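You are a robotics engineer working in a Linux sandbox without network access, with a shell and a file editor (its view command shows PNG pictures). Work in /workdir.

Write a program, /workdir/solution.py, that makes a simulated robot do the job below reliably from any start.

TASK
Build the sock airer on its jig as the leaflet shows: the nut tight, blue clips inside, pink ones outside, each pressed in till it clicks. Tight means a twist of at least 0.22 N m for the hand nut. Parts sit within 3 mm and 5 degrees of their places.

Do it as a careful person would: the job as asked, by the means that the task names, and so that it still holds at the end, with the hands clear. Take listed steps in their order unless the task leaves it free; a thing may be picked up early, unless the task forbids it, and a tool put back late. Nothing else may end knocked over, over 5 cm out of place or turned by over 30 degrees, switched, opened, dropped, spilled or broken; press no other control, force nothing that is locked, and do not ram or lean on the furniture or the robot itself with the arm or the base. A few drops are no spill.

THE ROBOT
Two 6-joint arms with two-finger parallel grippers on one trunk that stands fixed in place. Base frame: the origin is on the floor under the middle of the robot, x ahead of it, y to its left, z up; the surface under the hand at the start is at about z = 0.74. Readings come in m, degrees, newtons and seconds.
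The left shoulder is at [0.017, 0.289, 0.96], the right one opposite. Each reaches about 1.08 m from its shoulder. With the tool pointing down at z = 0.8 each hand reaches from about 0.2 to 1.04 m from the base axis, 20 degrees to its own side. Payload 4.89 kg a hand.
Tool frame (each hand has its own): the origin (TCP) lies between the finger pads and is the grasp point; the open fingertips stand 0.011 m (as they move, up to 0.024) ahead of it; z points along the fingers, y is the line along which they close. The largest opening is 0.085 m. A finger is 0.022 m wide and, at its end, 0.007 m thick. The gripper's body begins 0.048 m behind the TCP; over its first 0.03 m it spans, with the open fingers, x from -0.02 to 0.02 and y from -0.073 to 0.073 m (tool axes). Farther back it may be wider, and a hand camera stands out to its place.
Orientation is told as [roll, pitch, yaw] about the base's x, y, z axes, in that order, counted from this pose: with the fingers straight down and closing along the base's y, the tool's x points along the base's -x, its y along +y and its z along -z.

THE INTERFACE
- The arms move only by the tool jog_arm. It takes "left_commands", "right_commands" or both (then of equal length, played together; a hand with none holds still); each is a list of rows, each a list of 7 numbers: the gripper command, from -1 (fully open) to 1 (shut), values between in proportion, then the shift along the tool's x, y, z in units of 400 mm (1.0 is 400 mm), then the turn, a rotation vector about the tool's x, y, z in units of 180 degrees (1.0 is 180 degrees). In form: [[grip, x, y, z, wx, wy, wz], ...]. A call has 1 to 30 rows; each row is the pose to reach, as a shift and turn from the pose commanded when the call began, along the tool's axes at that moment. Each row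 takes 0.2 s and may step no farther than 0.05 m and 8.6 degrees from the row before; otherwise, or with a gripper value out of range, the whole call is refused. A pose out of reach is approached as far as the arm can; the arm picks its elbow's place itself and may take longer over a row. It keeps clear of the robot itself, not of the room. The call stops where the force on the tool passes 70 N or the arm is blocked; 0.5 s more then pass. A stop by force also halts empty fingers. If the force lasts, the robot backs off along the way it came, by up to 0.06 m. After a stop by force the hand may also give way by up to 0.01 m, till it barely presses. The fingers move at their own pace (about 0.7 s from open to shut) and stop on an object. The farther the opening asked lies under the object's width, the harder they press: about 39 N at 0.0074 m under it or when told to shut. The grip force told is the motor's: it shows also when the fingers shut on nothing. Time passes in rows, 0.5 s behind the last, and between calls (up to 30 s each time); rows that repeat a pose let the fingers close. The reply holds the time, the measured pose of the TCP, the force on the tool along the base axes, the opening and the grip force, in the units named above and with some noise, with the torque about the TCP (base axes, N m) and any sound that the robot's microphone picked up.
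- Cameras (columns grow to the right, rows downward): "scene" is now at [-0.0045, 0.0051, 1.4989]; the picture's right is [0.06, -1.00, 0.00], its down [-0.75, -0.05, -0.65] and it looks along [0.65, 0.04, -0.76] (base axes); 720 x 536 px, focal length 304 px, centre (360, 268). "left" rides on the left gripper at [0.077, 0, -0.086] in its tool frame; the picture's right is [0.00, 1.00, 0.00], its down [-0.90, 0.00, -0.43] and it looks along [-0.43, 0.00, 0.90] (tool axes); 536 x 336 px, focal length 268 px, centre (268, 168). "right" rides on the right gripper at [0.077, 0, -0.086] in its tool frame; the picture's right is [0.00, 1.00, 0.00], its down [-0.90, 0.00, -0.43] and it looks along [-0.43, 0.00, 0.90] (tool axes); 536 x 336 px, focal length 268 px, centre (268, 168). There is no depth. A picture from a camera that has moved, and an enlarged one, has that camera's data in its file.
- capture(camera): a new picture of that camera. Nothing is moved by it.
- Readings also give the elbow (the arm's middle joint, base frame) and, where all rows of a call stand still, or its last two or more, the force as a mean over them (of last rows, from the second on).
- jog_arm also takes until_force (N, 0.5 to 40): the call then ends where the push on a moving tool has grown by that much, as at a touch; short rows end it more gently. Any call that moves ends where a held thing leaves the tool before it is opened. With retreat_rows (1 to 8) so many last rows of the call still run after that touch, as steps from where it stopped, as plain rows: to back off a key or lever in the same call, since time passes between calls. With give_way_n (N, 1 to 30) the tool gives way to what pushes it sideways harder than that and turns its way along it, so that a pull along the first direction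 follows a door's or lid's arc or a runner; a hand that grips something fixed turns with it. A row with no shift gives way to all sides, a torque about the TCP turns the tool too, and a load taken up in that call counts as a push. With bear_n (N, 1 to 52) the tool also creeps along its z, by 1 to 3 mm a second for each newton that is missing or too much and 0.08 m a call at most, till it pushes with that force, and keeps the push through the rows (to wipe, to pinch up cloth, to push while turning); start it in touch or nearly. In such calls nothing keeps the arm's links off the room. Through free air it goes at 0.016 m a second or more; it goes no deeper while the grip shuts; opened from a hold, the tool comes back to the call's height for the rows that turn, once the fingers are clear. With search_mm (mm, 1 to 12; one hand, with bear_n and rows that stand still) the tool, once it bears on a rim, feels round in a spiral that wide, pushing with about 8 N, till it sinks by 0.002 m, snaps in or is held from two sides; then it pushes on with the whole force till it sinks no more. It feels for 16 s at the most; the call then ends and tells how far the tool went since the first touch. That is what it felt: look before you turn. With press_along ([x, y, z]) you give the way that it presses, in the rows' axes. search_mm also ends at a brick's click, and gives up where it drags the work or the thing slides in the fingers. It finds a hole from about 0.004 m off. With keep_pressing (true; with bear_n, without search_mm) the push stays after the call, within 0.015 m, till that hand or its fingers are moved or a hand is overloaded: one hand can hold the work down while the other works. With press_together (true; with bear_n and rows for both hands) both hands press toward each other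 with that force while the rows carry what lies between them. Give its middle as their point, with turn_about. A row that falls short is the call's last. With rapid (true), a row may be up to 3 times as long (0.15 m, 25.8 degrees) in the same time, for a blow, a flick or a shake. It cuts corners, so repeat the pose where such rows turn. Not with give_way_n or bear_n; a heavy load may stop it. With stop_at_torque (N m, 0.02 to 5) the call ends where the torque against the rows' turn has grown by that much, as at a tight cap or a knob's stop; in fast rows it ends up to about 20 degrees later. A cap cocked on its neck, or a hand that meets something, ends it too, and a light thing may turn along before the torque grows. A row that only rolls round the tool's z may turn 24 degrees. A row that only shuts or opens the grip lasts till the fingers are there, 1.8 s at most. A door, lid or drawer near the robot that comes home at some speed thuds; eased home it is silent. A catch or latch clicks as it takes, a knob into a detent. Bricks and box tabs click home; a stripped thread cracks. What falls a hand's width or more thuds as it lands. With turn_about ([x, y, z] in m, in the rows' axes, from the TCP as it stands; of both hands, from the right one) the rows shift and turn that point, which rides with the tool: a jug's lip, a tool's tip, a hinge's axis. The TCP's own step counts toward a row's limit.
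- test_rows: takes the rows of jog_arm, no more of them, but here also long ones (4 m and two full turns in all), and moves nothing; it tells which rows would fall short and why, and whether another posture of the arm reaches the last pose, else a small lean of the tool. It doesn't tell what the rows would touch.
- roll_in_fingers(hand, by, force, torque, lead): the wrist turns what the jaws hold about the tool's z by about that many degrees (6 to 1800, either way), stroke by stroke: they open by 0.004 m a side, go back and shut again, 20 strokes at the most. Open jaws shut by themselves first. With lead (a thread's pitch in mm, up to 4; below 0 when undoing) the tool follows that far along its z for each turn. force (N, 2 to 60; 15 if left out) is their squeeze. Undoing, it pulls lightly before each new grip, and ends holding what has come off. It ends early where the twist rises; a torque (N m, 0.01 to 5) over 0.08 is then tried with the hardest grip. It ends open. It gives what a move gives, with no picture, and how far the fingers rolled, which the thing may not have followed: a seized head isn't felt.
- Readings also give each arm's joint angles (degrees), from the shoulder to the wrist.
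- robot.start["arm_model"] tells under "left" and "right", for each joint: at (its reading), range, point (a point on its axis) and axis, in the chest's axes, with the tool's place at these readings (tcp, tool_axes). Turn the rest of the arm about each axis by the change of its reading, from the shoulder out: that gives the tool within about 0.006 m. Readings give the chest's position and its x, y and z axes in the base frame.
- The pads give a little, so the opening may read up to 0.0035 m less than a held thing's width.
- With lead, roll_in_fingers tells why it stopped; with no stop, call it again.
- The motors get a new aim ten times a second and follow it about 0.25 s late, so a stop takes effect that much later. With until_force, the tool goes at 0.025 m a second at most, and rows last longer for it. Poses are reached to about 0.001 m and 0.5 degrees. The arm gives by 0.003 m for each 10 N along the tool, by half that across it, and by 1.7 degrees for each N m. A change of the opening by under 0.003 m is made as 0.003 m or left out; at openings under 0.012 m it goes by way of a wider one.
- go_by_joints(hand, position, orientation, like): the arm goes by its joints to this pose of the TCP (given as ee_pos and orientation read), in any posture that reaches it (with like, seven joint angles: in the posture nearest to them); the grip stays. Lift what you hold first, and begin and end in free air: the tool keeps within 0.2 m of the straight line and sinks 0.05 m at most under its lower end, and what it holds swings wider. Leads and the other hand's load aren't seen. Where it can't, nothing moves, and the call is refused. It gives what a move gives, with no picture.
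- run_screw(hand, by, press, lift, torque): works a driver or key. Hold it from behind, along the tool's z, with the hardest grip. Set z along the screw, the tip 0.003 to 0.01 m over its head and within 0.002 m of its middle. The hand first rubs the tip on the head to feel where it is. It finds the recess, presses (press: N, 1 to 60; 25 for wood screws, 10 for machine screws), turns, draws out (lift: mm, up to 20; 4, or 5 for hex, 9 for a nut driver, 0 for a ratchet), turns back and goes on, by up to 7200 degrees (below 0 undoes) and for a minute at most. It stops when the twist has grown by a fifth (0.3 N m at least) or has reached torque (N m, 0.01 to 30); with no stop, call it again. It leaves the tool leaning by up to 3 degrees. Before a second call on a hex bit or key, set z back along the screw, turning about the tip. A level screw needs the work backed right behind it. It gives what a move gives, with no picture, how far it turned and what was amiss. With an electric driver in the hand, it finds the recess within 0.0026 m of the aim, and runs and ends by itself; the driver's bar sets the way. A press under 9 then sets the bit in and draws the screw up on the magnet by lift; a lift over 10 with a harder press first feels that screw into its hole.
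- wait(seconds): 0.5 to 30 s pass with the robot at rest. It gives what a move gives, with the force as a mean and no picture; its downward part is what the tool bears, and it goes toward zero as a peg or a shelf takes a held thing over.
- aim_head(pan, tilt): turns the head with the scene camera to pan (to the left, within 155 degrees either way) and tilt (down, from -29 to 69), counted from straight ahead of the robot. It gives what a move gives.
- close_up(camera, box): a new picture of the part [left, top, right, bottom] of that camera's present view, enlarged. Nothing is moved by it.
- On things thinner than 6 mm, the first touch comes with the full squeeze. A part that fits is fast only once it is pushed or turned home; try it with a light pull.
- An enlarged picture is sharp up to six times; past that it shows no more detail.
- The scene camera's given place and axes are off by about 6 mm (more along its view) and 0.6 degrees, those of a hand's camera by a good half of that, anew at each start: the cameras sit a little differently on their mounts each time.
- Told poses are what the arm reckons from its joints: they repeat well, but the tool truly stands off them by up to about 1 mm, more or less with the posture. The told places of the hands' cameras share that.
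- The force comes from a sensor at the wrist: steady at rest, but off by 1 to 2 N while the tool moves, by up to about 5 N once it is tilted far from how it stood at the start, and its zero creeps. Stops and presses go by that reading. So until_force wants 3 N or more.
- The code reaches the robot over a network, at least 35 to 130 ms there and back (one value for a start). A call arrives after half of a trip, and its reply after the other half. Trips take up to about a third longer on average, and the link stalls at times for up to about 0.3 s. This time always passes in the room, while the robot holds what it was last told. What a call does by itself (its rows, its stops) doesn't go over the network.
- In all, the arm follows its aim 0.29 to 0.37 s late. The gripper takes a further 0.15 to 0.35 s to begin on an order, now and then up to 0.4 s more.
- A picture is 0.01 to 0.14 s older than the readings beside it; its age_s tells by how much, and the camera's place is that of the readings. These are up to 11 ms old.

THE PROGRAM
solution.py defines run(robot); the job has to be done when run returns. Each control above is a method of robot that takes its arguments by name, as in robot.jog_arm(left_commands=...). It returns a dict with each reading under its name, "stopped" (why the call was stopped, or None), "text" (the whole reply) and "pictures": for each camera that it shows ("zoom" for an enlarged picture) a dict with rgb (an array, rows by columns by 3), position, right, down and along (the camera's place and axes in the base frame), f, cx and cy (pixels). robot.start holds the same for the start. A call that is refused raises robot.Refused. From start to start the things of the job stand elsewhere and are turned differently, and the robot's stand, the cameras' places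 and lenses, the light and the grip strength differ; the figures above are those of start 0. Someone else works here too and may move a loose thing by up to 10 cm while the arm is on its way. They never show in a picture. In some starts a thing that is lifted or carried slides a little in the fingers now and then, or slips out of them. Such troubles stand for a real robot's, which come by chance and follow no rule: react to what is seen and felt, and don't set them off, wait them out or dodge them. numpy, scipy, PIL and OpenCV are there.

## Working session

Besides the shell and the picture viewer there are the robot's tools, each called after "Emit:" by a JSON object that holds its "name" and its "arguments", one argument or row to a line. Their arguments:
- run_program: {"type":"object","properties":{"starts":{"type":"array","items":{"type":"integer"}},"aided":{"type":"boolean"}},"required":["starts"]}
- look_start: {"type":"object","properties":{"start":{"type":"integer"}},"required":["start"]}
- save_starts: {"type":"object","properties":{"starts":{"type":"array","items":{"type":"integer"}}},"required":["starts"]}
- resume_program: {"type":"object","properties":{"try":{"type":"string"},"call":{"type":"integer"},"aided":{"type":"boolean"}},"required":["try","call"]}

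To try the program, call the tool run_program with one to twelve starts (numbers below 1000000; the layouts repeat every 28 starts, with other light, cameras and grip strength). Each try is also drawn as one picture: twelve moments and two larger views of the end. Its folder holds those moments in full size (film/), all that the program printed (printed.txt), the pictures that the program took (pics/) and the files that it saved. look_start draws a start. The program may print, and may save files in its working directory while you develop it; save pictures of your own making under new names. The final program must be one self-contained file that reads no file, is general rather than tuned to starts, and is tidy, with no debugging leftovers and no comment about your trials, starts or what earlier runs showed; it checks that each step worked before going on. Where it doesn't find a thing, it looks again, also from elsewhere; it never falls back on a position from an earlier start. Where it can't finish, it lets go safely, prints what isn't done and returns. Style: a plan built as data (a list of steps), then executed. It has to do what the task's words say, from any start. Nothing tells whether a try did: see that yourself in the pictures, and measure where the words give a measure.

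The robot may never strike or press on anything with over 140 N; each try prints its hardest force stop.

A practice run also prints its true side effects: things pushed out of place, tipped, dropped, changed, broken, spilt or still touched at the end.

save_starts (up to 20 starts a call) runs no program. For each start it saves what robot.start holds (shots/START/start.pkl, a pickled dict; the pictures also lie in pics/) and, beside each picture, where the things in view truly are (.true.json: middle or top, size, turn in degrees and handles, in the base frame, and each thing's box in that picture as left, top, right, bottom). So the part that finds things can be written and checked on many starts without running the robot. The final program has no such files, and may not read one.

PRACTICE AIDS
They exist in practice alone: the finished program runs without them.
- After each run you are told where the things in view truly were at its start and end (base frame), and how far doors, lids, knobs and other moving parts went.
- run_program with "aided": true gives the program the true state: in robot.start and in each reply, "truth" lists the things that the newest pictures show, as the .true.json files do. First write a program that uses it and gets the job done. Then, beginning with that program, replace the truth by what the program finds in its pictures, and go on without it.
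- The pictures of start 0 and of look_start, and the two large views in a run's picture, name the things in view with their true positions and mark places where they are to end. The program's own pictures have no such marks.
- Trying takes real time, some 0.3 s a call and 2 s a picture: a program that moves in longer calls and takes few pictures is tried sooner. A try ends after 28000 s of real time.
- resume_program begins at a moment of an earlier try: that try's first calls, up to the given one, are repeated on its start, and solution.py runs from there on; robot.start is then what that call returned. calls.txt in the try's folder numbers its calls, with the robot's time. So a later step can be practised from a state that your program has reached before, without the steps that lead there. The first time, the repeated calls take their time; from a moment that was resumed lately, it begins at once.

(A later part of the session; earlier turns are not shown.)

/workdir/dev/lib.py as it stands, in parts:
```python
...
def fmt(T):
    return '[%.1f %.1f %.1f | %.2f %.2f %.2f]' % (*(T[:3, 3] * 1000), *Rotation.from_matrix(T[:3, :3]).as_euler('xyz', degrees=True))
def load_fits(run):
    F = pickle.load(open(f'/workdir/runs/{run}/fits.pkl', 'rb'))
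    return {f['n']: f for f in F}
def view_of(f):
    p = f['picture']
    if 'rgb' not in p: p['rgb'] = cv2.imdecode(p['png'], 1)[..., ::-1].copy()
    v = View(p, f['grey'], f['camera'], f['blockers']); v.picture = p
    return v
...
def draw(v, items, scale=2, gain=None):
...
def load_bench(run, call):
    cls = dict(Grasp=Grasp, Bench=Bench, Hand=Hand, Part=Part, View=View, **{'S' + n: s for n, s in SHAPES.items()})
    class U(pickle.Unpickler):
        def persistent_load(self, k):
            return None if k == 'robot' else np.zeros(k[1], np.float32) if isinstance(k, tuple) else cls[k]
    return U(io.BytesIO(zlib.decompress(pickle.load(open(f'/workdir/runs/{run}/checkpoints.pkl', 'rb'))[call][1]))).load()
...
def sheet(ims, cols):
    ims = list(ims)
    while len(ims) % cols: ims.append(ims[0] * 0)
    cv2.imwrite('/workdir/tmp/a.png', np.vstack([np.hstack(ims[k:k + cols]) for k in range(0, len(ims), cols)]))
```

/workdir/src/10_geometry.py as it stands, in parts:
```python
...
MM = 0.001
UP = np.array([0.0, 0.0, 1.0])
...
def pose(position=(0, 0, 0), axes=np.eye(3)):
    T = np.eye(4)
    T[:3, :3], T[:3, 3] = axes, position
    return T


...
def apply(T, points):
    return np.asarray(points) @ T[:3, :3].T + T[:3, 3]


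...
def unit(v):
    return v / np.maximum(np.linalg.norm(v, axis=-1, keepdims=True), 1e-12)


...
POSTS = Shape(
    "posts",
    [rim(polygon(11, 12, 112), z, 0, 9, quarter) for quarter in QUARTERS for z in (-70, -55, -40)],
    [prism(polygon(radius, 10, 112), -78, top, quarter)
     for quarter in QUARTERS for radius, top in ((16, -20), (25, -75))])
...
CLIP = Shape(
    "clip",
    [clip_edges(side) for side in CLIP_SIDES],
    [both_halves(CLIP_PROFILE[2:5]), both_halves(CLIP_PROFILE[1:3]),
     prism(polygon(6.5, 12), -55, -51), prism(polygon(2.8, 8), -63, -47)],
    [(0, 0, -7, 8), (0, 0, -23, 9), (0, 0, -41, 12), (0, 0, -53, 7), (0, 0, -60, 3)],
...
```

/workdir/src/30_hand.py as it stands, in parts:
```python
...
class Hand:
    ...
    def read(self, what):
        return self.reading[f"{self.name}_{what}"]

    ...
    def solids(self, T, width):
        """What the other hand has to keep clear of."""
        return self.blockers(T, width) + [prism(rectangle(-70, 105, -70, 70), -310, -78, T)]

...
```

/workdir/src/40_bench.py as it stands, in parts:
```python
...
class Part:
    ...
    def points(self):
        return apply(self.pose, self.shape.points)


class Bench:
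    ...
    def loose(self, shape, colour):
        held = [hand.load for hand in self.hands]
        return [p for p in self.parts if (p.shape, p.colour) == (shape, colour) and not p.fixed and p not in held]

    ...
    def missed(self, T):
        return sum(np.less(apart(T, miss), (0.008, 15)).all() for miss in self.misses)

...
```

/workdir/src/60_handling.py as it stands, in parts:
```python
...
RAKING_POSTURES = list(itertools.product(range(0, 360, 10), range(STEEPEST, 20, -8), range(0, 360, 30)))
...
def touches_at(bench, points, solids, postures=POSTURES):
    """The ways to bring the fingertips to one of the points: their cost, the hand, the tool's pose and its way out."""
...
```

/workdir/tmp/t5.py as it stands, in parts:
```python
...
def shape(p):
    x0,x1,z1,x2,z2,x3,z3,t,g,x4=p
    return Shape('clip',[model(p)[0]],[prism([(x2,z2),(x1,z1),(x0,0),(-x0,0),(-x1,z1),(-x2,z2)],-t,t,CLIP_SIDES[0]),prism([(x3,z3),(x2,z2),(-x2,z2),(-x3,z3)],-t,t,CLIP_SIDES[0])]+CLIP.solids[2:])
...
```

View /workdir/runs/063_start161/film.png

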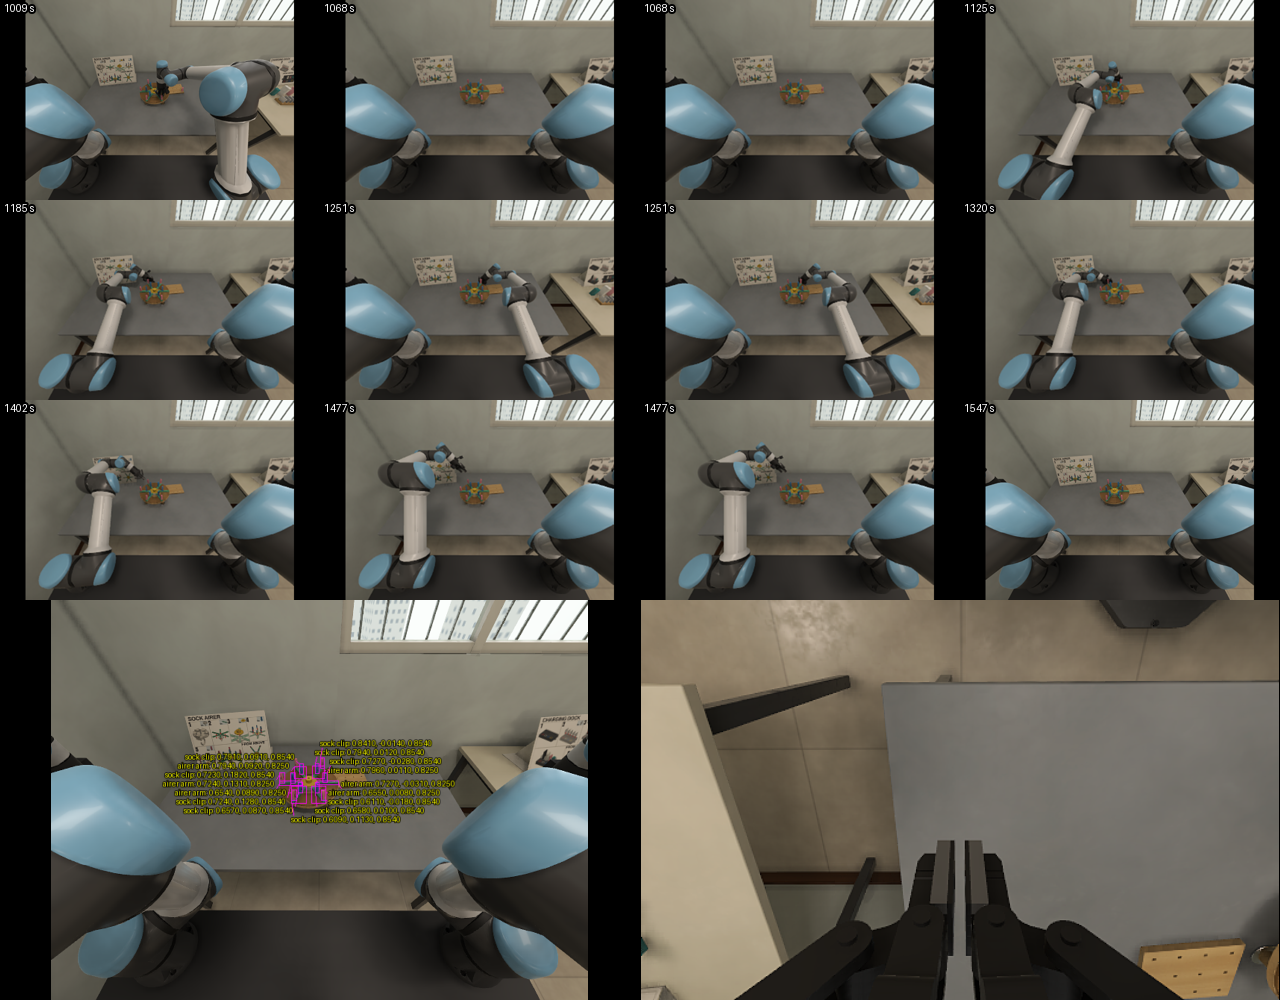

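```bash
cd /workdir && cat src/50_parts.py
```

```text
# ---------------------------------------------------------------- finding the parts

COUNTS = {(CLIP, "pink"): 6, (CLIP, "blue"): 6, (NUT, "yellow"): 1, (ARM, "green"): 6}
FOOTPRINTS = {  # length, width and level of the patch that a lying thing makes, and the height of its top
    ARM: (0.124, 0.017, 0.008, ARM_HEIGHT),
    NUT: (0.066, 0.066, 0.004, NUT_HEIGHT),
    BOARD: (0.144, 0.180, 0.014, BOARD_HEIGHT),
}


def patches(bench, view, shape, colour, least=0.5):
    """Rough poses of the things of this kind that lie on the table."""
    length, width, level, top = FOOTPRINTS[shape]
    plan = view.plan(colour, bench.table + level)
    return [pose((x, y, bench.table + top)) @ turn("z", yaw) for x, y, yaw in spot_patches(plan, length, width, least)]


def locate(view, shape, colour, T):
    """From a rough pose, that of a thing which is shifted or turned on its ground, and the share of its edges seen."""
    play = play_on(T[2, :3], 20, 10)
    if shape is BOARD:
        T = view.best_of(shape, colour, spread(T, span(12, 3), span(12, 3), yaws=span(6, 2)), 3 * MM)
    T, seen = fit([view], shape, colour, T, play, 5 * MM)
    if shape is ARM and tilt_of(T) < 1:
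        guesses = [view.best_of(shape, colour, spread(T @ turn("z", yaw), span(45, 1)), 1 * MM) for yaw in (0, 180)]
        T, seen = best_seen(fit([view], shape, colour, guess, play, 1.8 * MM) for guess in guesses)
    if shape is CLIP and 0.2 < seen < 0.6:  # sides that are seen at a graze mirror the ground
        T, seen = fit([view], shape, None, T, play, 1.8 * MM)
    return T, seen


def stands_at(view, colour, T, least=0.5):
    """Whether the view shows this colour on at least this share of the head of a clip at T."""
    return lookup(view.mask(colour), view.project(apply(T, CLIP_HEAD))[None]).mean() > least


def under_jig(bench, place):
    return hidden(place[None], place + UP, JIG.solids_at(bench.jig.pose))[0]


def pointings_for(bench, place):
    """Five ways to look at a place: from above and from all round or, under the jig, from low down outside."""
    if under_jig(bench, place):
        return [leaning(50, bearing(bench.jig.pose[:3, 3] - place) + swing) for swing in (0, 25, 50, -25, -50)]
    return [-UP] + [leaning(35, heading) for heading in range(0, 360, 90)]


def round_jig(bench, radius, heading):
    """A place just over the table, so far from the jig's axis."""
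    return apply(pose((*bench.jig.pose[:2, 3], bench.table + 0.012)) @ turn("z", heading), (radius, 0, 0))


def look_at(bench, place, pointing, distance=0.32, reach=None):
    """A hand's view of a place, enlarged to this reach round it if one is given."""
    ring, hand = np.c_[polygon(1, 8), np.zeros(8)], bench.nearer_hand(place)
    bench.go(hand, bench.viewpoint(hand, place + 0.05 * ring, distance, pointing=pointing))
    hand.grip(FULL_OPENING)
    return hand.snap(None if reach is None else place + reach * ring)


def find_posts(bench):
    """Looks under the jig for its posts."""
    place = round_jig(bench, 0.1, 180)
    view = look_at(bench, place, pointings_for(bench, place)[0]).behind(bench.solids())
    wood = view.mask("wood")

    def share(T):
        points = apply(T, POSTS.edges[:, :3])
        return np.average(lookup(wood, view.project(points)[None])[0], weights=view.shows(points) + 1e-9)

    T = max(spread(bench.jig.pose, yaws=range(90)), key=share)
    if share(T) < 0.5:
        raise Trouble("the jig's posts are not made out")
    bench.parts.append(Part(POSTS, None, T, fixed=True))


def standing_clips(bench):
    return [part for colour in CLIP_HOLES for part in bench.loose(CLIP, colour) if not part.fallen]


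def take_stock(bench, view, shape, colour):
    """Brings the list up to date with the things of this kind that a view shows lying ready."""
    view = view.behind(bench.solids([part for part in bench.parts if not part.fixed]))
    for T in patches(bench, view, shape, colour):
        T, seen = locate(view, shape, colour, T)
        new, olds = Part(shape, colour, T), bench.loose(shape, colour)
        if seen < (0.8 if shape is NUT else 0.6) or view.shows(new.points).mean() < (0.75 if shape is BOARD else 0.55):
            continue
        if all(apart(old.pose, T)[0] > 0.012 for old in olds):
            bench.ground = cv2.convexHull(np.float32([*bench.ground, *new.points[:, :2]]))[:, 0]
            bench.parts = [part for part in bench.parts if shape is ARM or part not in olds] + [new]
            if shape is BOARD:
                bench.parts = [part for part in bench.parts if part not in standing_clips(bench)]
                bench.parts += [Part(CLIP, tint, seat) for seat in T @ BOARD_SEATS for tint in CLIP_HOLES
                                if stands_at(view, tint, seat)]
        elif shape is BOARD:
            change = max((T @ turn("z", yaw) @ inv(olds[0].pose) for yaw in (0, 180)), key=np.trace)
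            for part in olds + standing_clips(bench):
                part.pose = change @ part.pose


def accounted_for(bench, colour, margin):
    """Solids round the known parts of this colour."""
    return [solid for part in bench.parts if part.colour == colour for solid in part.shape.solids_at(part.pose, margin)]


def strays(bench, view, colour, margin):
    """The places, on the table or on the jig, at which a view shows this colour though no known part is there."""
    view, eye = view.behind(bench.solids(bench.parts) + accounted_for(bench, colour, margin)), view.camera[:3, 3]
    for x, y in spot_blotches(view.plan(colour, bench.table + 0.008)):
        place = np.array([[x, y, bench.table + 0.008]])
        if hidden(place, eye, JIG.solids_at(bench.jig.pose))[0]:
            place = view.on_level(view.project(place), bench.jig.pose[2, 3] + 0.008)
        yield place[0]


def carve(bench, views, colour, place):
    """The points of the largest unknown lump round a place that has this colour from all sides."""
    levels = np.arange(bench.table + 0.002, bench.table + 0.16, 0.003) - place[2]
    grid = place + np.stack(np.meshgrid(span(0.1, 0.003), span(0.1, 0.003), levels), -1)
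    points, known = grid.reshape(-1, 3), accounted_for(bench, colour, 2 * MM)
    coloured = np.array([lookup(view.mask(colour), view.project(grid.reshape(-1, len(levels), 3))).ravel() > 0.5
                         for view in views])
    votes, likely = np.zeros(len(points)), np.flatnonzero(coloured.sum(0) >= 2)
    for view, has in zip(views, coloured[:, likely]):
        explained = hidden(view.on_level(view.project(points[likely]), bench.table), view.camera[:3, 3], known)
        votes[likely] += view.shows(points[likely]) * np.where(has, ~explained, -len(views))
    labels, count = ndimage.label((votes >= 2).reshape(grid.shape[:3]), np.ones((3, 3, 3)))
    return grid[labels == np.bincount(labels.ravel())[1:].argmax() + 1] if count else points[:0]


def principal_pose(points):
    """A pose in the middle of the points, with x along their length."""
    axes = np.linalg.svd(points - points.mean(0), full_matrices=False)[2].T
    axes[:, 2] = np.cross(axes[:, 0], axes[:, 1])
    return pose(axes @ np.percentile(points @ axes, (2, 98), axis=0).mean(0), axes)


def ribbed_face(views, T):
    """The pose of an arm that lies at T or the other way up, told by its ribs where they show clear of its outline."""
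    def ribs_seen(view, face):
        def clear(points):
            pixels, outline = (view.project(apply(face, each)) for each in (points, ARM.edges[:, :3]))
            return (np.linalg.norm(pixels[:, None] - outline, axis=2) > 4).all(1)

        found = view.match(RIBS, "green", face, 0.3 * MM)
        near = np.abs(view.misses(found, face)) < 1.5
        return clear(found[0][near]).sum() - 0.2 * clear(view.edges(RIBS, face)[0]).sum()

    return max((T @ face for face in ARM_FACES), key=lambda face: sum(ribs_seen(view, face) for view in views))


def squared_up(views, shape, colour, T):
    """Fits that start from the part lying flat, on each of the sides that are turned down at T."""
    colour = None if shape is CLIP else colour
    for side in pose(shape.points.mean(0)) @ SIDES_UP:
        if tilt_of(T @ side) < 70:
            flat = levelled(T @ side) @ inv(side)
            flat, _ = fit(views, shape, colour, flat, (20, 20, 20, *play_on(flat[2, :3], 20, 10)[3:]), 4 * MM)
            yield fit(views, shape, colour, flat, [20] * 6, 3 * MM)


def make_out(views, shape, colour, lump):
    """The pose, in any posture, of the part that makes this lump, and the share of its edges seen."""
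    def best(fits):
        return best_seen(each for each in fits if apply(each[0], shape.points)[:, 2].min() > lump[:, 2].min() - 0.012)

    seen_as, own, found = principal_pose(lump), inv(principal_pose(shape.edges[:, :3])), []
    clearest = max(views, key=lambda view: view.shows(lump).sum() * np.ptp(view.project(lump), axis=0).max())
    for end, roll in itertools.product((0, 180), range(0, 180, 30)):
        poses = spread(seen_as @ turn("YX", (end, roll)), span(30, 1), span(4, 2), span(4, 2)) @ own
        T, _ = fit(views, shape, colour, clearest.best_of(shape, colour, poses, 1.5 * MM), [20] * 6, 6 * MM)
        found.append(fit(views, shape, colour, T, [20] * 6, 3 * MM))
    if shape is NUT:  # its flange looks the same either way up
        found.append(fit(views, shape, colour, best_seen(found)[0] @ NUT_FLIP, [20] * 6, 3 * MM))
    T, seen = best(found)
    if 0 < seen < 0.9:
        T, seen = best([(T, seen), *squared_up(views, shape, colour, T)])
    return ribbed_face(views, T) if shape is ARM and seen else T, seen


def examine(bench, shape, colour, place):
    """Looks at a place from five sides for a part that has come to lie there."""
    views = [look_at(bench, place, pointing, 0.26, 0.09).behind(bench.solids(margin=1 * MM))
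             for pointing in pointings_for(bench, place)]
    lump = carve(bench, views, colour, place)
    T, seen = make_out(views, shape, colour, lump) if len(lump) > 30 else (None, 0)
    if seen > 0.6:
        part = Part(shape, colour, levelled(T) if tilt_of(T) < 3 else T)
        height = T[2, 3] - bench.table - (BOARD_HEIGHT + CLIP_HEIGHT if shape is CLIP else FOOTPRINTS[shape][3])
        part.fallen = tilt_of(T) >= 3 or abs(height) > 3 * MM
        part.pose = part.pose if part.fallen else raised(part.pose, -height)
        bench.parts.append(part)


def places_to_look(bench, shape, colour):
    """Where a part went missing, where the head sees this colour, round and under the jig, all over the table."""
    level = bench.table + 0.012
    yield from (np.r_[place, level] for place in bench.lost[:2])
    view = bench.head_view()
    if shape is CLIP:
        boards = patches(bench, view.behind(JIG.solids_at(bench.jig.pose)), BOARD, "wood", 0.25)
        yield from (T[:3, 3] for T in boards[:2])
    for place in strays(bench, view, colour, 0.015):
        if all(np.linalg.norm(part.points - place, axis=1).min() > 0.025 for part in bench.loose(shape, colour)):
            yield place
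    yield from (round_jig(bench, 0.23, heading) for heading in (0, 50, -50, 100, -100, 150, -150))
    yield from (round_jig(bench, 0.09, heading) for heading in (-70, -120, 180, 120, 70))
    yield from np.array(list(itertools.product((0.5, 0.8), (0.5, 0.25, -0.25, -0.5), [level])))


def search(bench, shape, colour, anyhow):
    """Looks about until all parts of this kind are known: lying ready, or anyhow. Returns whether they are."""
    def missing():
        return sum((part.shape, part.colour) == (shape, colour) for part in bench.parts) < COUNTS[shape, colour]

    places = places_to_look(bench, shape, colour)
    while missing():
        place = next(places, None)
        if place is None:
            return False
        with contextlib.suppress(NoWay):
            view = look_at(bench, place, pointings_for(bench, place)[0])
            if not under_jig(bench, place):
                for kind in ((BOARD, "wood"), (NUT, "yellow"), (ARM, "green"))[:2 if anyhow else 3]:
                    take_stock(bench, view, *kind)
            for spot in strays(bench, view, colour, 4 * MM) if anyhow else ():
                if missing():
                    examine(bench, shape, colour, spot)
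    return True


def find_parts(bench):
    for shape, colour in COUNTS:
        if not (search(bench, shape, colour, False) or search(bench, shape, colour, True)):
            raise Trouble(f"a {colour} {shape.name} is not to be found")
```

```bash
cd /workdir && cat src/40_bench.py; cat tmp/cover5.py; cat dev/lib.py | head -80
```

```text
# ---------------------------------------------------------------- the workplace

TABLE = 0.74
FREE = 0.02  # the gap kept in travelling
KNOWN = (1, 2, 0.01, 0.01, 0.01, 0.5)  # the play of a thing that has been measured before


class Part:
    """A thing on the table, where it was last seen, and whether it is built in or lies as it fell."""

    def __init__(self, shape, colour, T, fixed=False):
        self.shape, self.colour, self.pose, self.fixed, self.fallen = shape, colour, T, fixed, False

    def __str__(self):
        return f"{self.colour or 'airer'} {self.shape.name}"

    @property
    def points(self):
        return apply(self.pose, self.shape.points)


class Bench:
    """What is known of the table, and how the hands get about on it."""

    def __init__(self, robot):
        self.robot = robot
        self.hands = [Hand(robot, "left"), Hand(robot, "right")]
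        self.table = TABLE
        self.jig = self.leaflet = None
        self.parts = []
        self.doubt = 0.025  # how far the leaflet may stand from where it was seen
        self.home = None    # the hub's pose as it was found
        self.ground = []    # the outline of all that was seen to lie on the table
        self.built = {}     # the part that each finished step put in
        self.lost = []      # places at which parts went missing, the latest first
        self.grasp = None   # how the last part was taken
        self.misses = []    # poses that are better not tried a second time
        self.board_dragged = False

    def other(self, hand):
        return self.hands[hand is self.hands[0]]

    def loose(self, shape, colour):
        held = [hand.load for hand in self.hands]
        return [p for p in self.parts if (p.shape, p.colour) == (shape, colour) and not p.fixed and p not in held]

    def forget(self, part):
        """Notes that a part is no longer known to be where it was."""
        self.parts = [each for each in self.parts if each is not part]
        self.lost.insert(0, part.pose[:2, 3])

    def missed(self, T):
        return sum(np.less(apart(T, miss), (0.008, 15)).all() for miss in self.misses)

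    def solids(self, without=(), margin=0.0):
        """Everything that stands on the table, but for these parts and those in a hand."""
        skipped = [*without, *(hand.load for hand in self.hands)]
        solids = [] if self.leaflet is None else LEAFLET.solids_at(self.leaflet, self.doubt)
        return solids + [s for p in self.parts if p not in skipped for s in p.shape.solids_at(p.pose, margin)]

    def swung(self, T, angle):
        """A pose turned about the hub's axis."""
        return self.jig.pose @ turn("z", angle) @ inv(self.jig.pose) @ T

    def gap(self, balls, solids):
        return min(clearance(balls, solids), (balls[:, 2] - balls[:, 3]).min() - self.table)

    def room(self, hand, poses):
        """The least gap that the hand and its load keep in passing these poses."""
        balls = [hand.body(T, hand.width) for T in poses]
        if hand.load:
            balls += [balls_at(T @ hand.hold, hand.load.shape.balls) for T in poses]
        other = self.other(hand)
        return self.gap(np.vstack(balls), self.solids() + (other.solids(other.pose, other.width) if other.load else []))

    def way(self, hand, goal):
        """A free path to the goal: straight if possible, else out from under any rim and over the things between."""
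        start = hand.pose
        tightest = self.room(hand, [start, goal]) - 1.5 * MM
        narrow = np.clip(tightest, -3 * MM, 1 * MM)

        def above(T, height, inward=0):
            T = raised(T, max(0.0, self.table + height - T[2, 3]))
            step = unit((hand.shoulder - T[:3, 3]) * (1, 1, 0)) * 0.005
            return next((P for P in (pose(step * k) @ T for k in range(inward, 60)) if hand.spare_reach(P) > 0), T)

        def free(a, b, wanted):
            path = [a] + hand.line(a, b, 0.012)
            between = [T for T in path if min(apart(T, start)[0], apart(T, goal)[0]) > 0.025]
            return (min(map(hand.spare_reach, path)) > -4 * MM and self.room(hand, path) >= min(wanted, tightest)
                    and (not between or self.room(hand, between) >= wanted))

        if free(start, goal, 0.006 if apart(start, goal)[0] < 0.12 else FREE):
            stops = [start, goal]
        else:
            asides = [start] + [shift(*step) @ start for radius in (0.02, 0.05, 0.09) for step in polygon(radius, 12)]
            out = next((T for wanted, T in itertools.product((0.008, narrow), asides)
                        if free(start, T, min(wanted, tightest)) and free(T, above(T, 0.14), wanted)), start)
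            for wanted, inward, height in itertools.product((FREE, 0.006), (0, 30), np.arange(0.1, 0.4, 0.04)):
                stops = [start, out, above(out, height), above(out, height, inward),
                         above(goal, height, inward), above(goal, height), goal]
                if all(free(stops[k], stops[k + 1], narrow if k in (1, 5) else wanted) for k in (2, 4, 3, 1, 5)):
                    break
            else:
                raise NoWay(f"the {hand.name} hand has no free way")
        legs = [(a, b) for a, b in zip(stops, stops[1:]) if not np.allclose(a, b)]
        return [T for a, b in legs for T in hand.line(a, b, 0.03 if hand.load else 0.04) + [b]] or [goal]

    def go(self, hand, goal):
        """Takes a hand to a pose in free air, with the other one out of the way unless it holds something."""
        if not self.other(hand).load:
            self.park(self.other(hand))
        hand.follow(self.way(hand, goal))

    def park(self, hand):
        if hand.pose[2, 2] > -0.5:  # a level tool has to be turned down before it comes near its shoulder
            hand.follow(self.way(hand, hand.posed((hand.pose + hand.rest)[:3, 3] / 2, -UP, 0)))
        if apart(hand.pose, hand.rest)[0] > 0.02:
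            hand.follow(self.way(hand, hand.rest))

    def viewpoint(self, hand, points, distance, roll=None, pointing=-UP):
        """The free pose, nearest to this roll and pointing, from which the camera sees the points."""
        middle, solids = points.mean(0), self.solids([p for p in self.parts if not p.fixed])
        roll = hand.roll(hand.pose) if roll is None else roll
        pointings = [pointing] + [leaning(tilt, bearing(middle - hand.shoulder) + swing)
                                  for tilt in (10, 20, 30, 40, 50) for swing in (0, -40, 40, -80, 80)]
        options = []
        for z, r in itertools.product(pointings, [roll, *span(150, 50)]):
            T = hand.posed(middle, z, r)
            T = pose(middle - apply(T, hand.mount[:3, 3] + GAZE * distance)) @ T
            if hand.reaches(T, 0.005):
                unseen = hidden(points, apply(T, hand.mount[:3, 3]), solids, 2 * MM).mean()
                options.append((100 * np.linalg.norm(z - pointing) + 0.15 * abs(r - roll) + 200 * unseen, T))
        for _, T in sorted(options, key=lambda option: option[0]):
            if self.room(hand, [T]) > 0.025:
                return T
        raise NoWay(f"the {hand.name} hand finds no place to look from")

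    def nearer_hand(self, place):
        return min(self.hands, key=lambda hand: np.linalg.norm(place - hand.shoulder))

    def head_view(self):
        for hand in self.hands:
            self.park(hand)
        picture = self.robot.capture(camera="scene")["pictures"]["scene"]
        return View(picture, grey_of({"rgb": picture["rgb"][len(picture["rgb"]) // 3:, 180:-180]}))


def leaning(tilt, heading):
    """The direction that is so far from straight down, toward this heading."""
    return apply(turn("yz", (-tilt, heading)), -UP)


def find_jig(bench):
    """Finds the jig and the leaflet with the head."""
    for pan, tilt in ((0, 48), (20, 45), (-20, 45), (0, 60)):
        bench.robot.aim_head(pan=pan, tilt=tilt)
        view = bench.head_view()
        middle = spot_jig(view, bench.table + JIG_HEIGHT)
        if bench.jig is None and middle is not None:
            bench.jig = Part(JIG, None, pose(middle), fixed=True)
            bench.parts.append(bench.jig)
        if bench.leaflet is None:
            places = np.array(list(itertools.product(np.arange(0.5, 1.3, 0.01), span(0.8, 0.01), [bench.table])))
            bench.leaflet = spot_leaflet(view, places, span(45, 3), 0.011)
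        if bench.jig and bench.leaflet is not None:
            return
    if not bench.jig:
        raise Trouble("the jig is not to be seen")


def solve_mount(views, poses, level=None):
    """The jig's pose, and the correction to the camera's mount, that agree best with several views of the hub."""
    play = np.array([20 * MM] * 3 + [0.2, 0.2, 10] + [5 * MM] * 3 + [0.5] * 3)
    anchor, x = levelled(poses[0]), np.zeros(12)
    if level is not None:
        anchor[2, 3], play[2] = level, 0.01 * MM
    matches = [view.match(JIG, None, T, 0.5 * MM) for view, T in zip(views, poses)]

    def misses(v):
        jig, error = anchor @ nudge((v * play)[:6]), nudge((v * play)[6:])
        return np.concatenate([view.misses(m, jig, view.told @ error) for view, m in zip(views, matches)])

    for soft in (20, 3, 1):
        x = least_squares(lambda v: np.r_[softened(misses(v), soft), 5 * v], x, method="lm").x
    if np.median(np.abs(misses(x))) > 1.0:
        raise Trouble("the views of the hub disagree")
    told = nudge(np.mean([twist(inv(view.camera) @ view.told) for view in views], 0))
    return levelled(anchor @ nudge((x * play)[:6])), told @ nudge((x * play)[6:])


def feel_level(bench, hand):
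    """The level of the jig's ring, by a light touch."""
    middle = bench.jig.pose[:3, 3]
    place = middle + 0.105 * unit((hand.shoulder - middle) * (1, 1, 0))
    hand.grip(0.02)
    bench.go(hand, hand.posed(place + UP * (FINGERTIP + 0.009), -UP, hand.roll(hand.pose)))
    touched = hand.feel(-UP * 0.018, 4, 0.8 * MM)
    hand.pause()
    level = hand.pose[2, 3] - FINGERTIP
    hand.move(raised(hand.pose, 0.04))
    if not touched:
        raise Trouble("the jig is not where it was seen")
    return level


def calibrate(bench, side):
    """Measures the hub from several sides, and with it how the hand's camera sits."""
    hand = next(hand for hand in bench.hands if hand.name == side)
    hand.grip(FULL_OPENING)
    jig, views, poses = bench.jig.pose, [], []
    outward = bearing(jig[:3, 3] - hand.shoulder)
    for roll, tilt, swing in ((0, 20, 0), (-70, 25, 80), (-150, 0, 0), (-70, 25, -60),
                              (70, 25, -80), (150, 0, 0), (70, 25, 60)):
        points = apply(jig, JIG.points)
        bench.go(hand, bench.viewpoint(hand, points, 0.19, roll, leaning(tilt, outward + swing)))
        view = hand.snap(points, 0.02 if views else 0.05)
        guess = jig
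        if not views:
            middle = spot_jig(view, jig[2, 3])
            guess = jig if middle is None else pose(middle, jig[:3, :3])
            guess = view.best_of(JIG, None, spread(guess, span(6, 2), span(6, 2), yaws=span(30, 4)), 2 * MM)
        guess = view.best_of(JIG, None, spread(guess, span(18, 1.5), span(18, 1.5)), 2 * MM)
        T, seen = fit([view], JIG, None, guess, (20, 20, 10, 1, 1, 5), 3 * MM)
        if seen > 0.6:
            jig = jig if views else T
            views.append(view)
            poses.append(T)
    if len(views) < 5:
        raise Trouble(f"the {side} camera does not make out the hub")
    bench.jig.pose, _ = solve_mount(views, poses)
    bench.jig.pose, correction = solve_mount(views, poses, feel_level(bench, hand))
    hand.mount = hand.mount @ correction
    bench.home, bench.table = bench.jig.pose, bench.jig.pose[2, 3] - JIG_HEIGHT


def measure_leaflet(bench):
    """Measures more closely where the leaflet stands, so that the hands can work beside it."""
    if bench.leaflet is not None:
        hand, yaw = bench.nearer_hand(bench.leaflet[:3, 3]), bearing(bench.leaflet[:3, 0])
        bench.go(hand, bench.viewpoint(hand, apply(bench.leaflet, LEAFLET.points), 0.5, 0, leaning(45, yaw)))
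        hand.grip(FULL_OPENING)
        places = spread(bench.leaflet, span(60, 2), span(60, 2))[:, :3, 3]
        T = spot_leaflet(hand.snap(), places, yaw + span(8, 1), 0.004)
        if T is not None:
            bench.leaflet, bench.doubt = T, 0.0


import os; os.environ['OMP_NUM_THREADS']='1'; os.environ['OPENBLAS_NUM_THREADS']='1'
exec(open('/workdir/dev/lib.py').read())
import time,sys
def drag(bench,touches,step,solids,press=3):
    global LAST
    steps = [pose(step * k) for k in np.linspace(0, 1, 12)]
    for c, hand, T, way in sorted(touches, key=lambda t:t[0])[:40]:
        if hand.reaches(moved(T, step + way * (RISE + 0.01))) and all(strain(hand, P) + squeeze(bench, hand, P, 0, solids, way) < np.inf for P in steps @ T):
            hand.reading=dict(hand.reading); hand.reading[hand.name+'_grip_width']=0
            try: bench.way(hand,run_up(hand,T,way)); w=''
            except NoWay: w='NOWAY'
            LAST=(hand.name,T,way,step)
            print('press' if press else 'rake',hand.name[0],'lean %.0f len %.0f'%(180-tilt_of(T),1e3*np.linalg.norm(step)),w,end=' '); return True
    return False
cases=[('056_start161 437 0.137 -10 182.8 0:NONE').split()]+[l.split() for f in (1,2) for l in open(f'tmp/cov2_{f}.txt') if 'grasp' not in l]
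for cs in cases[int(sys.argv[1])::2]:
    run,call,r,h,yaw=cs[0],int(cs[1]),*map(float,cs[2:5]); t=time.time()
    b=load_bench(run,call); b.parts=[q for q in b.parts if q not in b.loose(CLIP,'pink')]
    c=round_jig(b,r,h); c[2]=b.table+0.0063
    p=Part(CLIP,'pink',pose(c)@turn('z',yaw)@turn('x',90)@shift(z=0.031)); p.fallen=True; b.parts.append(p)
    print(run[9:],'%.3f %.0f %.0f'%(r,h,yaw),cs[5],end=' ')
    print('' if rake_out(b,p) or drag_free(b,p) else 'NONE','%.0fs'%(time.time()-t),flush=True)
# offline access to the program's pieces
import glob, json, pickle, cv2, numpy as np
np.set_printoptions(suppress=True, precision=3, linewidth=200)
exec(compile(''.join(open(f).read() for f in sorted(glob.glob('/workdir/src/*.py'))), 'src', 'exec'))
def load_pic(path):
    path = path.replace('.png', '').replace('.json', '')
    j = json.load(open(path + '.json'))
    j['rgb'] = cv2.imread(path + '.png')[..., ::-1].copy()
    return j
def fmt(T):
    return '[%.1f %.1f %.1f | %.2f %.2f %.2f]' % (*(T[:3, 3] * 1000), *Rotation.from_matrix(T[:3, :3]).as_euler('xyz', degrees=True))
def load_fits(run):
    F = pickle.load(open(f'/workdir/runs/{run}/fits.pkl', 'rb'))
    return {f['n']: f for f in F}
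def view_of(f):
    p = f['picture']
    if 'rgb' not in p: p['rgb'] = cv2.imdecode(p['png'], 1)[..., ::-1].copy()
    v = View(p, f['grey'], f['camera'], f['blockers']); v.picture = p
    return v
SHAPES = {s.name: s for s in list(globals().values()) if isinstance(s, Shape)}
def draw(v, items, scale=2, gain=None):
    rgb = v.picture['rgb']
    gain = gain or min(3, 200 / np.percentile(rgb, 97))
    im = cv2.resize((rgb[..., ::-1] * gain).clip(0, 255).astype(np.uint8), None, fx=scale, fy=scale, interpolation=cv2.INTER_CUBIC)
    for shape, T, col in items:
        pts = v.edges(shape, T)[0]
        if len(pts):
            for u in (v.project(apply(T, pts)) + 0.5) * scale - 0.5:
                cv2.circle(im, tuple(np.round(u * 8).astype(int)), 6, col, -1, cv2.LINE_AA, 3)
    return im
import io, zlib, types
def load_bench(run, call):
    cls = dict(Grasp=Grasp, Bench=Bench, Hand=Hand, Part=Part, View=View, **{'S' + n: s for n, s in SHAPES.items()})
    class U(pickle.Unpickler):
        def persistent_load(self, k):
            return None if k == 'robot' else np.zeros(k[1], np.float32) if isinstance(k, tuple) else cls[k]
    return U(io.BytesIO(zlib.decompress(pickle.load(open(f'/workdir/runs/{run}/checkpoints.pkl', 'rb'))[call][1]))).load()
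def matched(v, S, col, T, k=1.1, tol=0.4):
    im = draw(v, [], k)
    for u in (v.project(apply(T, v.edges(S, T)[0])) + .5) * k - .5: cv2.circle(im, tuple(u.round().astype(int)), 1, (255, 0, 0), -1)
    M = v.match(S, col, T, 0.5 * MM); d = v.misses(M, T); sc = v.scale(T[:3, 3])
    for u, e in zip((M[1] + .5) * k - .5, d): cv2.circle(im, tuple(u.round().astype(int)), 1, (0, 255, 0) if abs(e) < max(1.2, tol * MM * sc) else (0, 0, 255), -1)
    return im
def sheet(ims, cols):
    ims = list(ims)
    while len(ims) % cols: ims.append(ims[0] * 0)
    cv2.imwrite('/workdir/tmp/a.png', np.vstack([np.hstack(ims[k:k + cols]) for k in range(0, len(ims), cols)]))
```

```bash
cd /workdir && cat > tmp/f1.py <<'E'
exec(open('/workdir/dev/lib.py').read())
F=load_fits('063_start161')
print(F[38].keys())
ims=[]
for n in (33,37,40,41,42):
    f=F[n]; v=view_of(f); im=draw(v,[(CLIP,f['T'] if 'T' in f else f['result'],(0,255,0))],1); ims.append(cv2.resize(im,(500,int(500*im.shape[0]/im.shape[1]))))
h=max(i.shape[0] for i in ims); ims=[np.vstack([i,np.zeros((h-i.shape[0],500,3),np.uint8)]) for i in ims]
sheet(ims,3)
b=load_bench('063_start161',600)
p=b.loose(CLIP,'pink')[0]; print(fmt(p.pose), fmt(b.jig.pose), b.missed(p.pose), [fmt(q.pose) for q in b.parts if q.shape is POSTS], fmt(b.leaflet))
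part=p
outward = part.points.mean(0) - b.jig.pose[:3, 3]
outward, across = unit(outward * (1, 1, 0)), unit(np.cross(UP, part.pose[:3, 2]))
across *= np.copysign(1, across @ outward)
ends = np.array([(*apply(part.pose, -UP * z * MM)[:2], b.table + 2 * MM) for z in (4, 54, 59)])
behind = np.vstack([ends - across * gap * MM for gap in (12, 16)])
print(behind, np.linalg.norm((behind-b.jig.pose[:3,3])[:,:2],axis=1))
t=list(touches_at(b, behind, b.solids(), RAKING_POSTURES)); print(len(t))
for c,h,T,w in sorted(t,key=lambda x:x[0])[:10]: print(c,h.name,fmt(T),w)
E
python tmp/f1.py; cat src/10_geometry.py | sed -n '150,276p'
```

```text
dict_keys(['n', 'picture', 'grey', 'camera', 'blockers', 'shape', 'colour', 'T', 'play', 'a', 'k', 'R', 'seen'])
[856.1 70.8 750.7 | 83.65 12.92 -177.75] [726.2 50.4 817.7 | 0.00 0.00 -30.83] 0 ['[725.4 49.7 817.7 | 0.00 0.00 44.29]'] [933.2 482.4 740.0 | 0.00 0.00 10.00]
[[0.844 0.066 0.742]
 [0.848 0.016 0.742]
 [0.848 0.012 0.742]
 [0.84  0.066 0.742]
 [0.844 0.016 0.742]
 [0.844 0.011 0.742]] [0.119 0.126 0.128 0.115 0.122 0.124]
0
            continue
        outside = balls[:, :3] @ planes[:, :3].T + planes[:, 3]
        side, cap = outside[:, :-2].max(1), outside[:, -2:].max(1)
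        gap = np.where((side > 0) & (cap > 0), np.hypot(side, cap), np.maximum(side, cap))
        least = min(least, (gap - balls[:, 3]).min())
    return least


def balls_at(T, balls):
    return np.c_[apply(T, balls[:, :3]), balls[:, 3]]


class Shape:
    """A rigid thing: edges to look for, solids that hide and obstruct, and balls that fill it."""

    def __init__(self, name, edges, solids, balls=(), key=(0, 0, 0), handle=(0, 0, 0), grips=(0,), lean=0,
                 symmetry=360, rests=()):
        self.name, self.edges, self.solids = name, np.vstack(edges), solids
        self.points = self.edges[::3, :3]
        self.balls = np.array(balls, float).reshape(-1, 4) * MM
        self.key = np.array(key) * MM        # the point that has to meet its seat
        self.handle = np.array(handle) * MM  # the size of the block, just under its origin, by which it is held
        self.width = self.handle[1]          # between the fingers while it is built in
        self.grips = np.array(grips) * MM    # where along the handle it may be taken, the best first
        self.lean = lean                     # how far the tool may lean while it is built in
        self.symmetry = symmetry             # the least turn that leaves it the same
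        self.rests = rests                   # groups of sides that may be up while it is righted, the best first

    def solids_at(self, T, margin=0.0):
        back = inv(T)
        return [planes @ back - (0, 0, 0, margin) for planes in self.solids]


DEEP = 1e6
OVER = turn("x", 180)
SIDES_UP = [np.eye(4), turn("y", 90), turn("y", -90), turn("x", 90), turn("x", -90), OVER]

# The jig with the hub. Origin: on the hub's axis, at the level where the arms lie; x through a pin.
JIG_HEIGHT, PIN_RADIUS, PIN_HEIGHT, STUD_HEIGHT = 78 * MM, 26 * MM, 11 * MM, 26.3 * MM
WEDGE = np.array([(22.22, -2.32), (40.35, -13.13), (40.35, 13.13), (22.22, 2.32)])
SLOTS = [turn("z", 60 * k) for k in range(6)]
JIG = Shape(
    "jig",
    [rim(WEDGE, 9, DEEP, 2.5, slot @ turn("z", 30)) for slot in SLOTS]
    + [rim(polygon(3.07, 10, 26), 10.25, DEEP, 9, slot) for slot in SLOTS]
    + [rim(polygon(68.05, 80)[::-1], 0, 6, 9)],
    [prism(WEDGE, 0, 9, slot @ turn("z", 30)) for slot in SLOTS]
    + [prism(polygon(4.5, 8), 0, 26.3), prism(polygon(148, 36), -20, 0)])

# The four posts on which the jig stands. Origin: that of the jig; x through a post.
QUARTERS = [turn("z", 90 * k) for k in range(4)]
POSTS = Shape(
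    "posts",
    [rim(polygon(11, 12, 112), z, 0, 9, quarter) for quarter in QUARTERS for z in (-70, -55, -40)],
    [prism(polygon(radius, 10, 112), -78, top, quarter)
     for quarter in QUARTERS for radius, top in ((16, -20), (25, -75))])

# An arm. Origin: the middle of its ribbed face; x from the pin's hole toward the outer end.
ARM_HEIGHT = 12 * MM
PIN_HOLE, CLIP_HOLES = -55 * MM, {"blue": -3 * MM, "pink": 51 * MM}
ARM_FACES = (np.eye(4), shift(z=-ARM_HEIGHT) @ OVER)
ARM_RIBS = (rectangle(-35, -15, -3, 3), rectangle(9, 39, -3, 3))
ARM = Shape(
    "arm",
    [rim(rectangle(-63, 63, -8, 8), 0, 12, 2.5, face) for face in ARM_FACES]
    + [rim(polygon(radius, 20, x)[::-1], 0, DEEP, 9, face)
       for face in ARM_FACES for x, radius in ((-55, 3.47), (-3, 2.92), (51, 2.92))],
    [prism(rectangle(-63, 63, -8, 8), -12, 0)] + [prism(rib, 0, 2.5) for rib in ARM_RIBS],
    [(x, y, -6, 6.5) for x in range(-57, 58, 19) for y in (-3, 3)],
    key=(-55, 0, -12), handle=(126, 16, 12), grips=(-8, 8, -22, 24, 40, -40, 56, -56), lean=30,
    rests=(SIDES_UP[1:3], SIDES_UP[3:]))
RIBS = Shape("ribs", [rim(rib, 2.5, DEEP, 2.5) for rib in ARM_RIBS], ARM.solids)

# The hand nut, taken as round. Origin: the middle of the knob's top.
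NUT_HEIGHT, NUT_PITCH, NUT_FLIP = 24 * MM, 1.25, shift(z=-44 * MM) @ OVER
NUT = Shape(
    "nut",
    [rim(polygon(16.75, 48), 0, 20, 9), rim(polygon(4.24, 30)[::-1], 0, DEEP, 9),
     rim(polygon(38.1, 60), -20, 4, 9), rim(polygon(38.1, 60), 24, 4, 9, OVER)],
    [prism(polygon(16.9, 16), -20, 0), prism(polygon(38.1, 20), -24, -20)],
    [(x, y, -22, 3) for x, y in polygon(36, 16)] + [(0, 0, -11, 13)],
    key=(0, 0, -24), handle=(33.5, 33.5, 19.5), symmetry=30,
    rests=([turn("y", 40)], [turn("y", 55)], [turn("y", 68)]))  # from its rim it tips on to its flange

# A clip. Origin: the middle of its jaws' end; the stud points along -z, y is across its flat sides.
CLIP_HEIGHT, CLIP_STUD = 55 * MM, 8 * MM
CLIP_SIDES = [turn("z", yaw) @ turn("x", 90) for yaw in (0, 180)]
CLIP_PROFILE = np.array([(6.6, -46.8), (10.4, -46.8), (6.62, -24.5), (5.92, -4.65), (3.6, 0), (0.38, 0)])
CLIP_HEAD = np.array(list(itertools.product((-3, 3), (-3, 0, 3), (-1, -5, -10)))) * MM  # points inside the jaws
CLIP_WAIST = np.array([(0, 0, z, 8) for z in (-14, -25, -38)]) * MM  # pressed nearer an end, it tips or shoots off


def clip_edges(side):
    """The edges of one half of a clip: round both flat sides, and from one of them to the other."""
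    walls = [(b[1] - a[1], a[0] - b[0], 0) for a, b in zip(CLIP_PROFILE, CLIP_PROFILE[1:])] + [(-1, 0, 0)]
    edges = []
    for a, b, wall, next_wall in zip(CLIP_PROFILE, CLIP_PROFILE[1:], walls, walls[1:]):
        edges += [edge((*a, z), (*b, z), (0, 0, z), wall, 0, 1.0, side) for z in (-6, 6)]
        edges += [edge((*b, -5), (*b, 5), wall, next_wall, 0, 0.6, side)] if np.cross(wall, next_wall)[2] > 0 else []
    return np.vstack(edges)


def both_halves(profile):
    return prism(np.vstack([profile, profile[::-1] * (-1, 1)]), -6, 6, CLIP_SIDES[0])


CLIP = Shape(
    "clip",
    [clip_edges(side) for side in CLIP_SIDES],
    [both_halves(CLIP_PROFILE[2:5]), both_halves(CLIP_PROFILE[1:3]),
     prism(polygon(6.5, 12), -55, -51), prism(polygon(2.8, 8), -63, -47)],
    [(0, 0, -7, 8), (0, 0, -23, 9), (0, 0, -41, 12), (0, 0, -53, 7), (0, 0, -60, 3)],
    key=(0, 0, -63), handle=(13.2, 12, 47), grips=(0, -4, 4, -16, 16, -23, 23), lean=36, symmetry=180,
    rests=(SIDES_UP[1:5],))

# The board in which the clips stand. Origin: the middle of its top.
BOARD_HEIGHT = 15 * MM
BOARD = Shape("board", [rim(rectangle(-72, 72, -90, 90), 0, 15, 4)], [prism(rectangle(-72, 72, -90, 90), -15, 0)])
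SOCKET = Shape("socket", [rim(rectangle(-3.2, 3.2, -3.2, 3.2)[::-1], 0, DEEP, 1)], [])
BOARD_SEATS = np.array([shift(x * MM, y * MM, CLIP_HEIGHT) for x in (-52, 0, 52) for y in (-69, -23, 23, 69)])
BOARD_GAPS = np.array(list(itertools.product((-26, 26), (-46, 0, 46), [0]))) * MM  # points between the seats

# The leaflet, a tent of card, with a margin. Origin: the middle of its lower edge; it leans toward x.
LEAFLET = Shape("leaflet", [rim(rectangle(0, 305, -215, 215), 0, 0, 25, shift(z=0.005) @ turn("y", -60))],
                [prism([(-12, 0), (250, 0), (165, 280), (145, 280)], -225, 225, turn("x", 90))])
```

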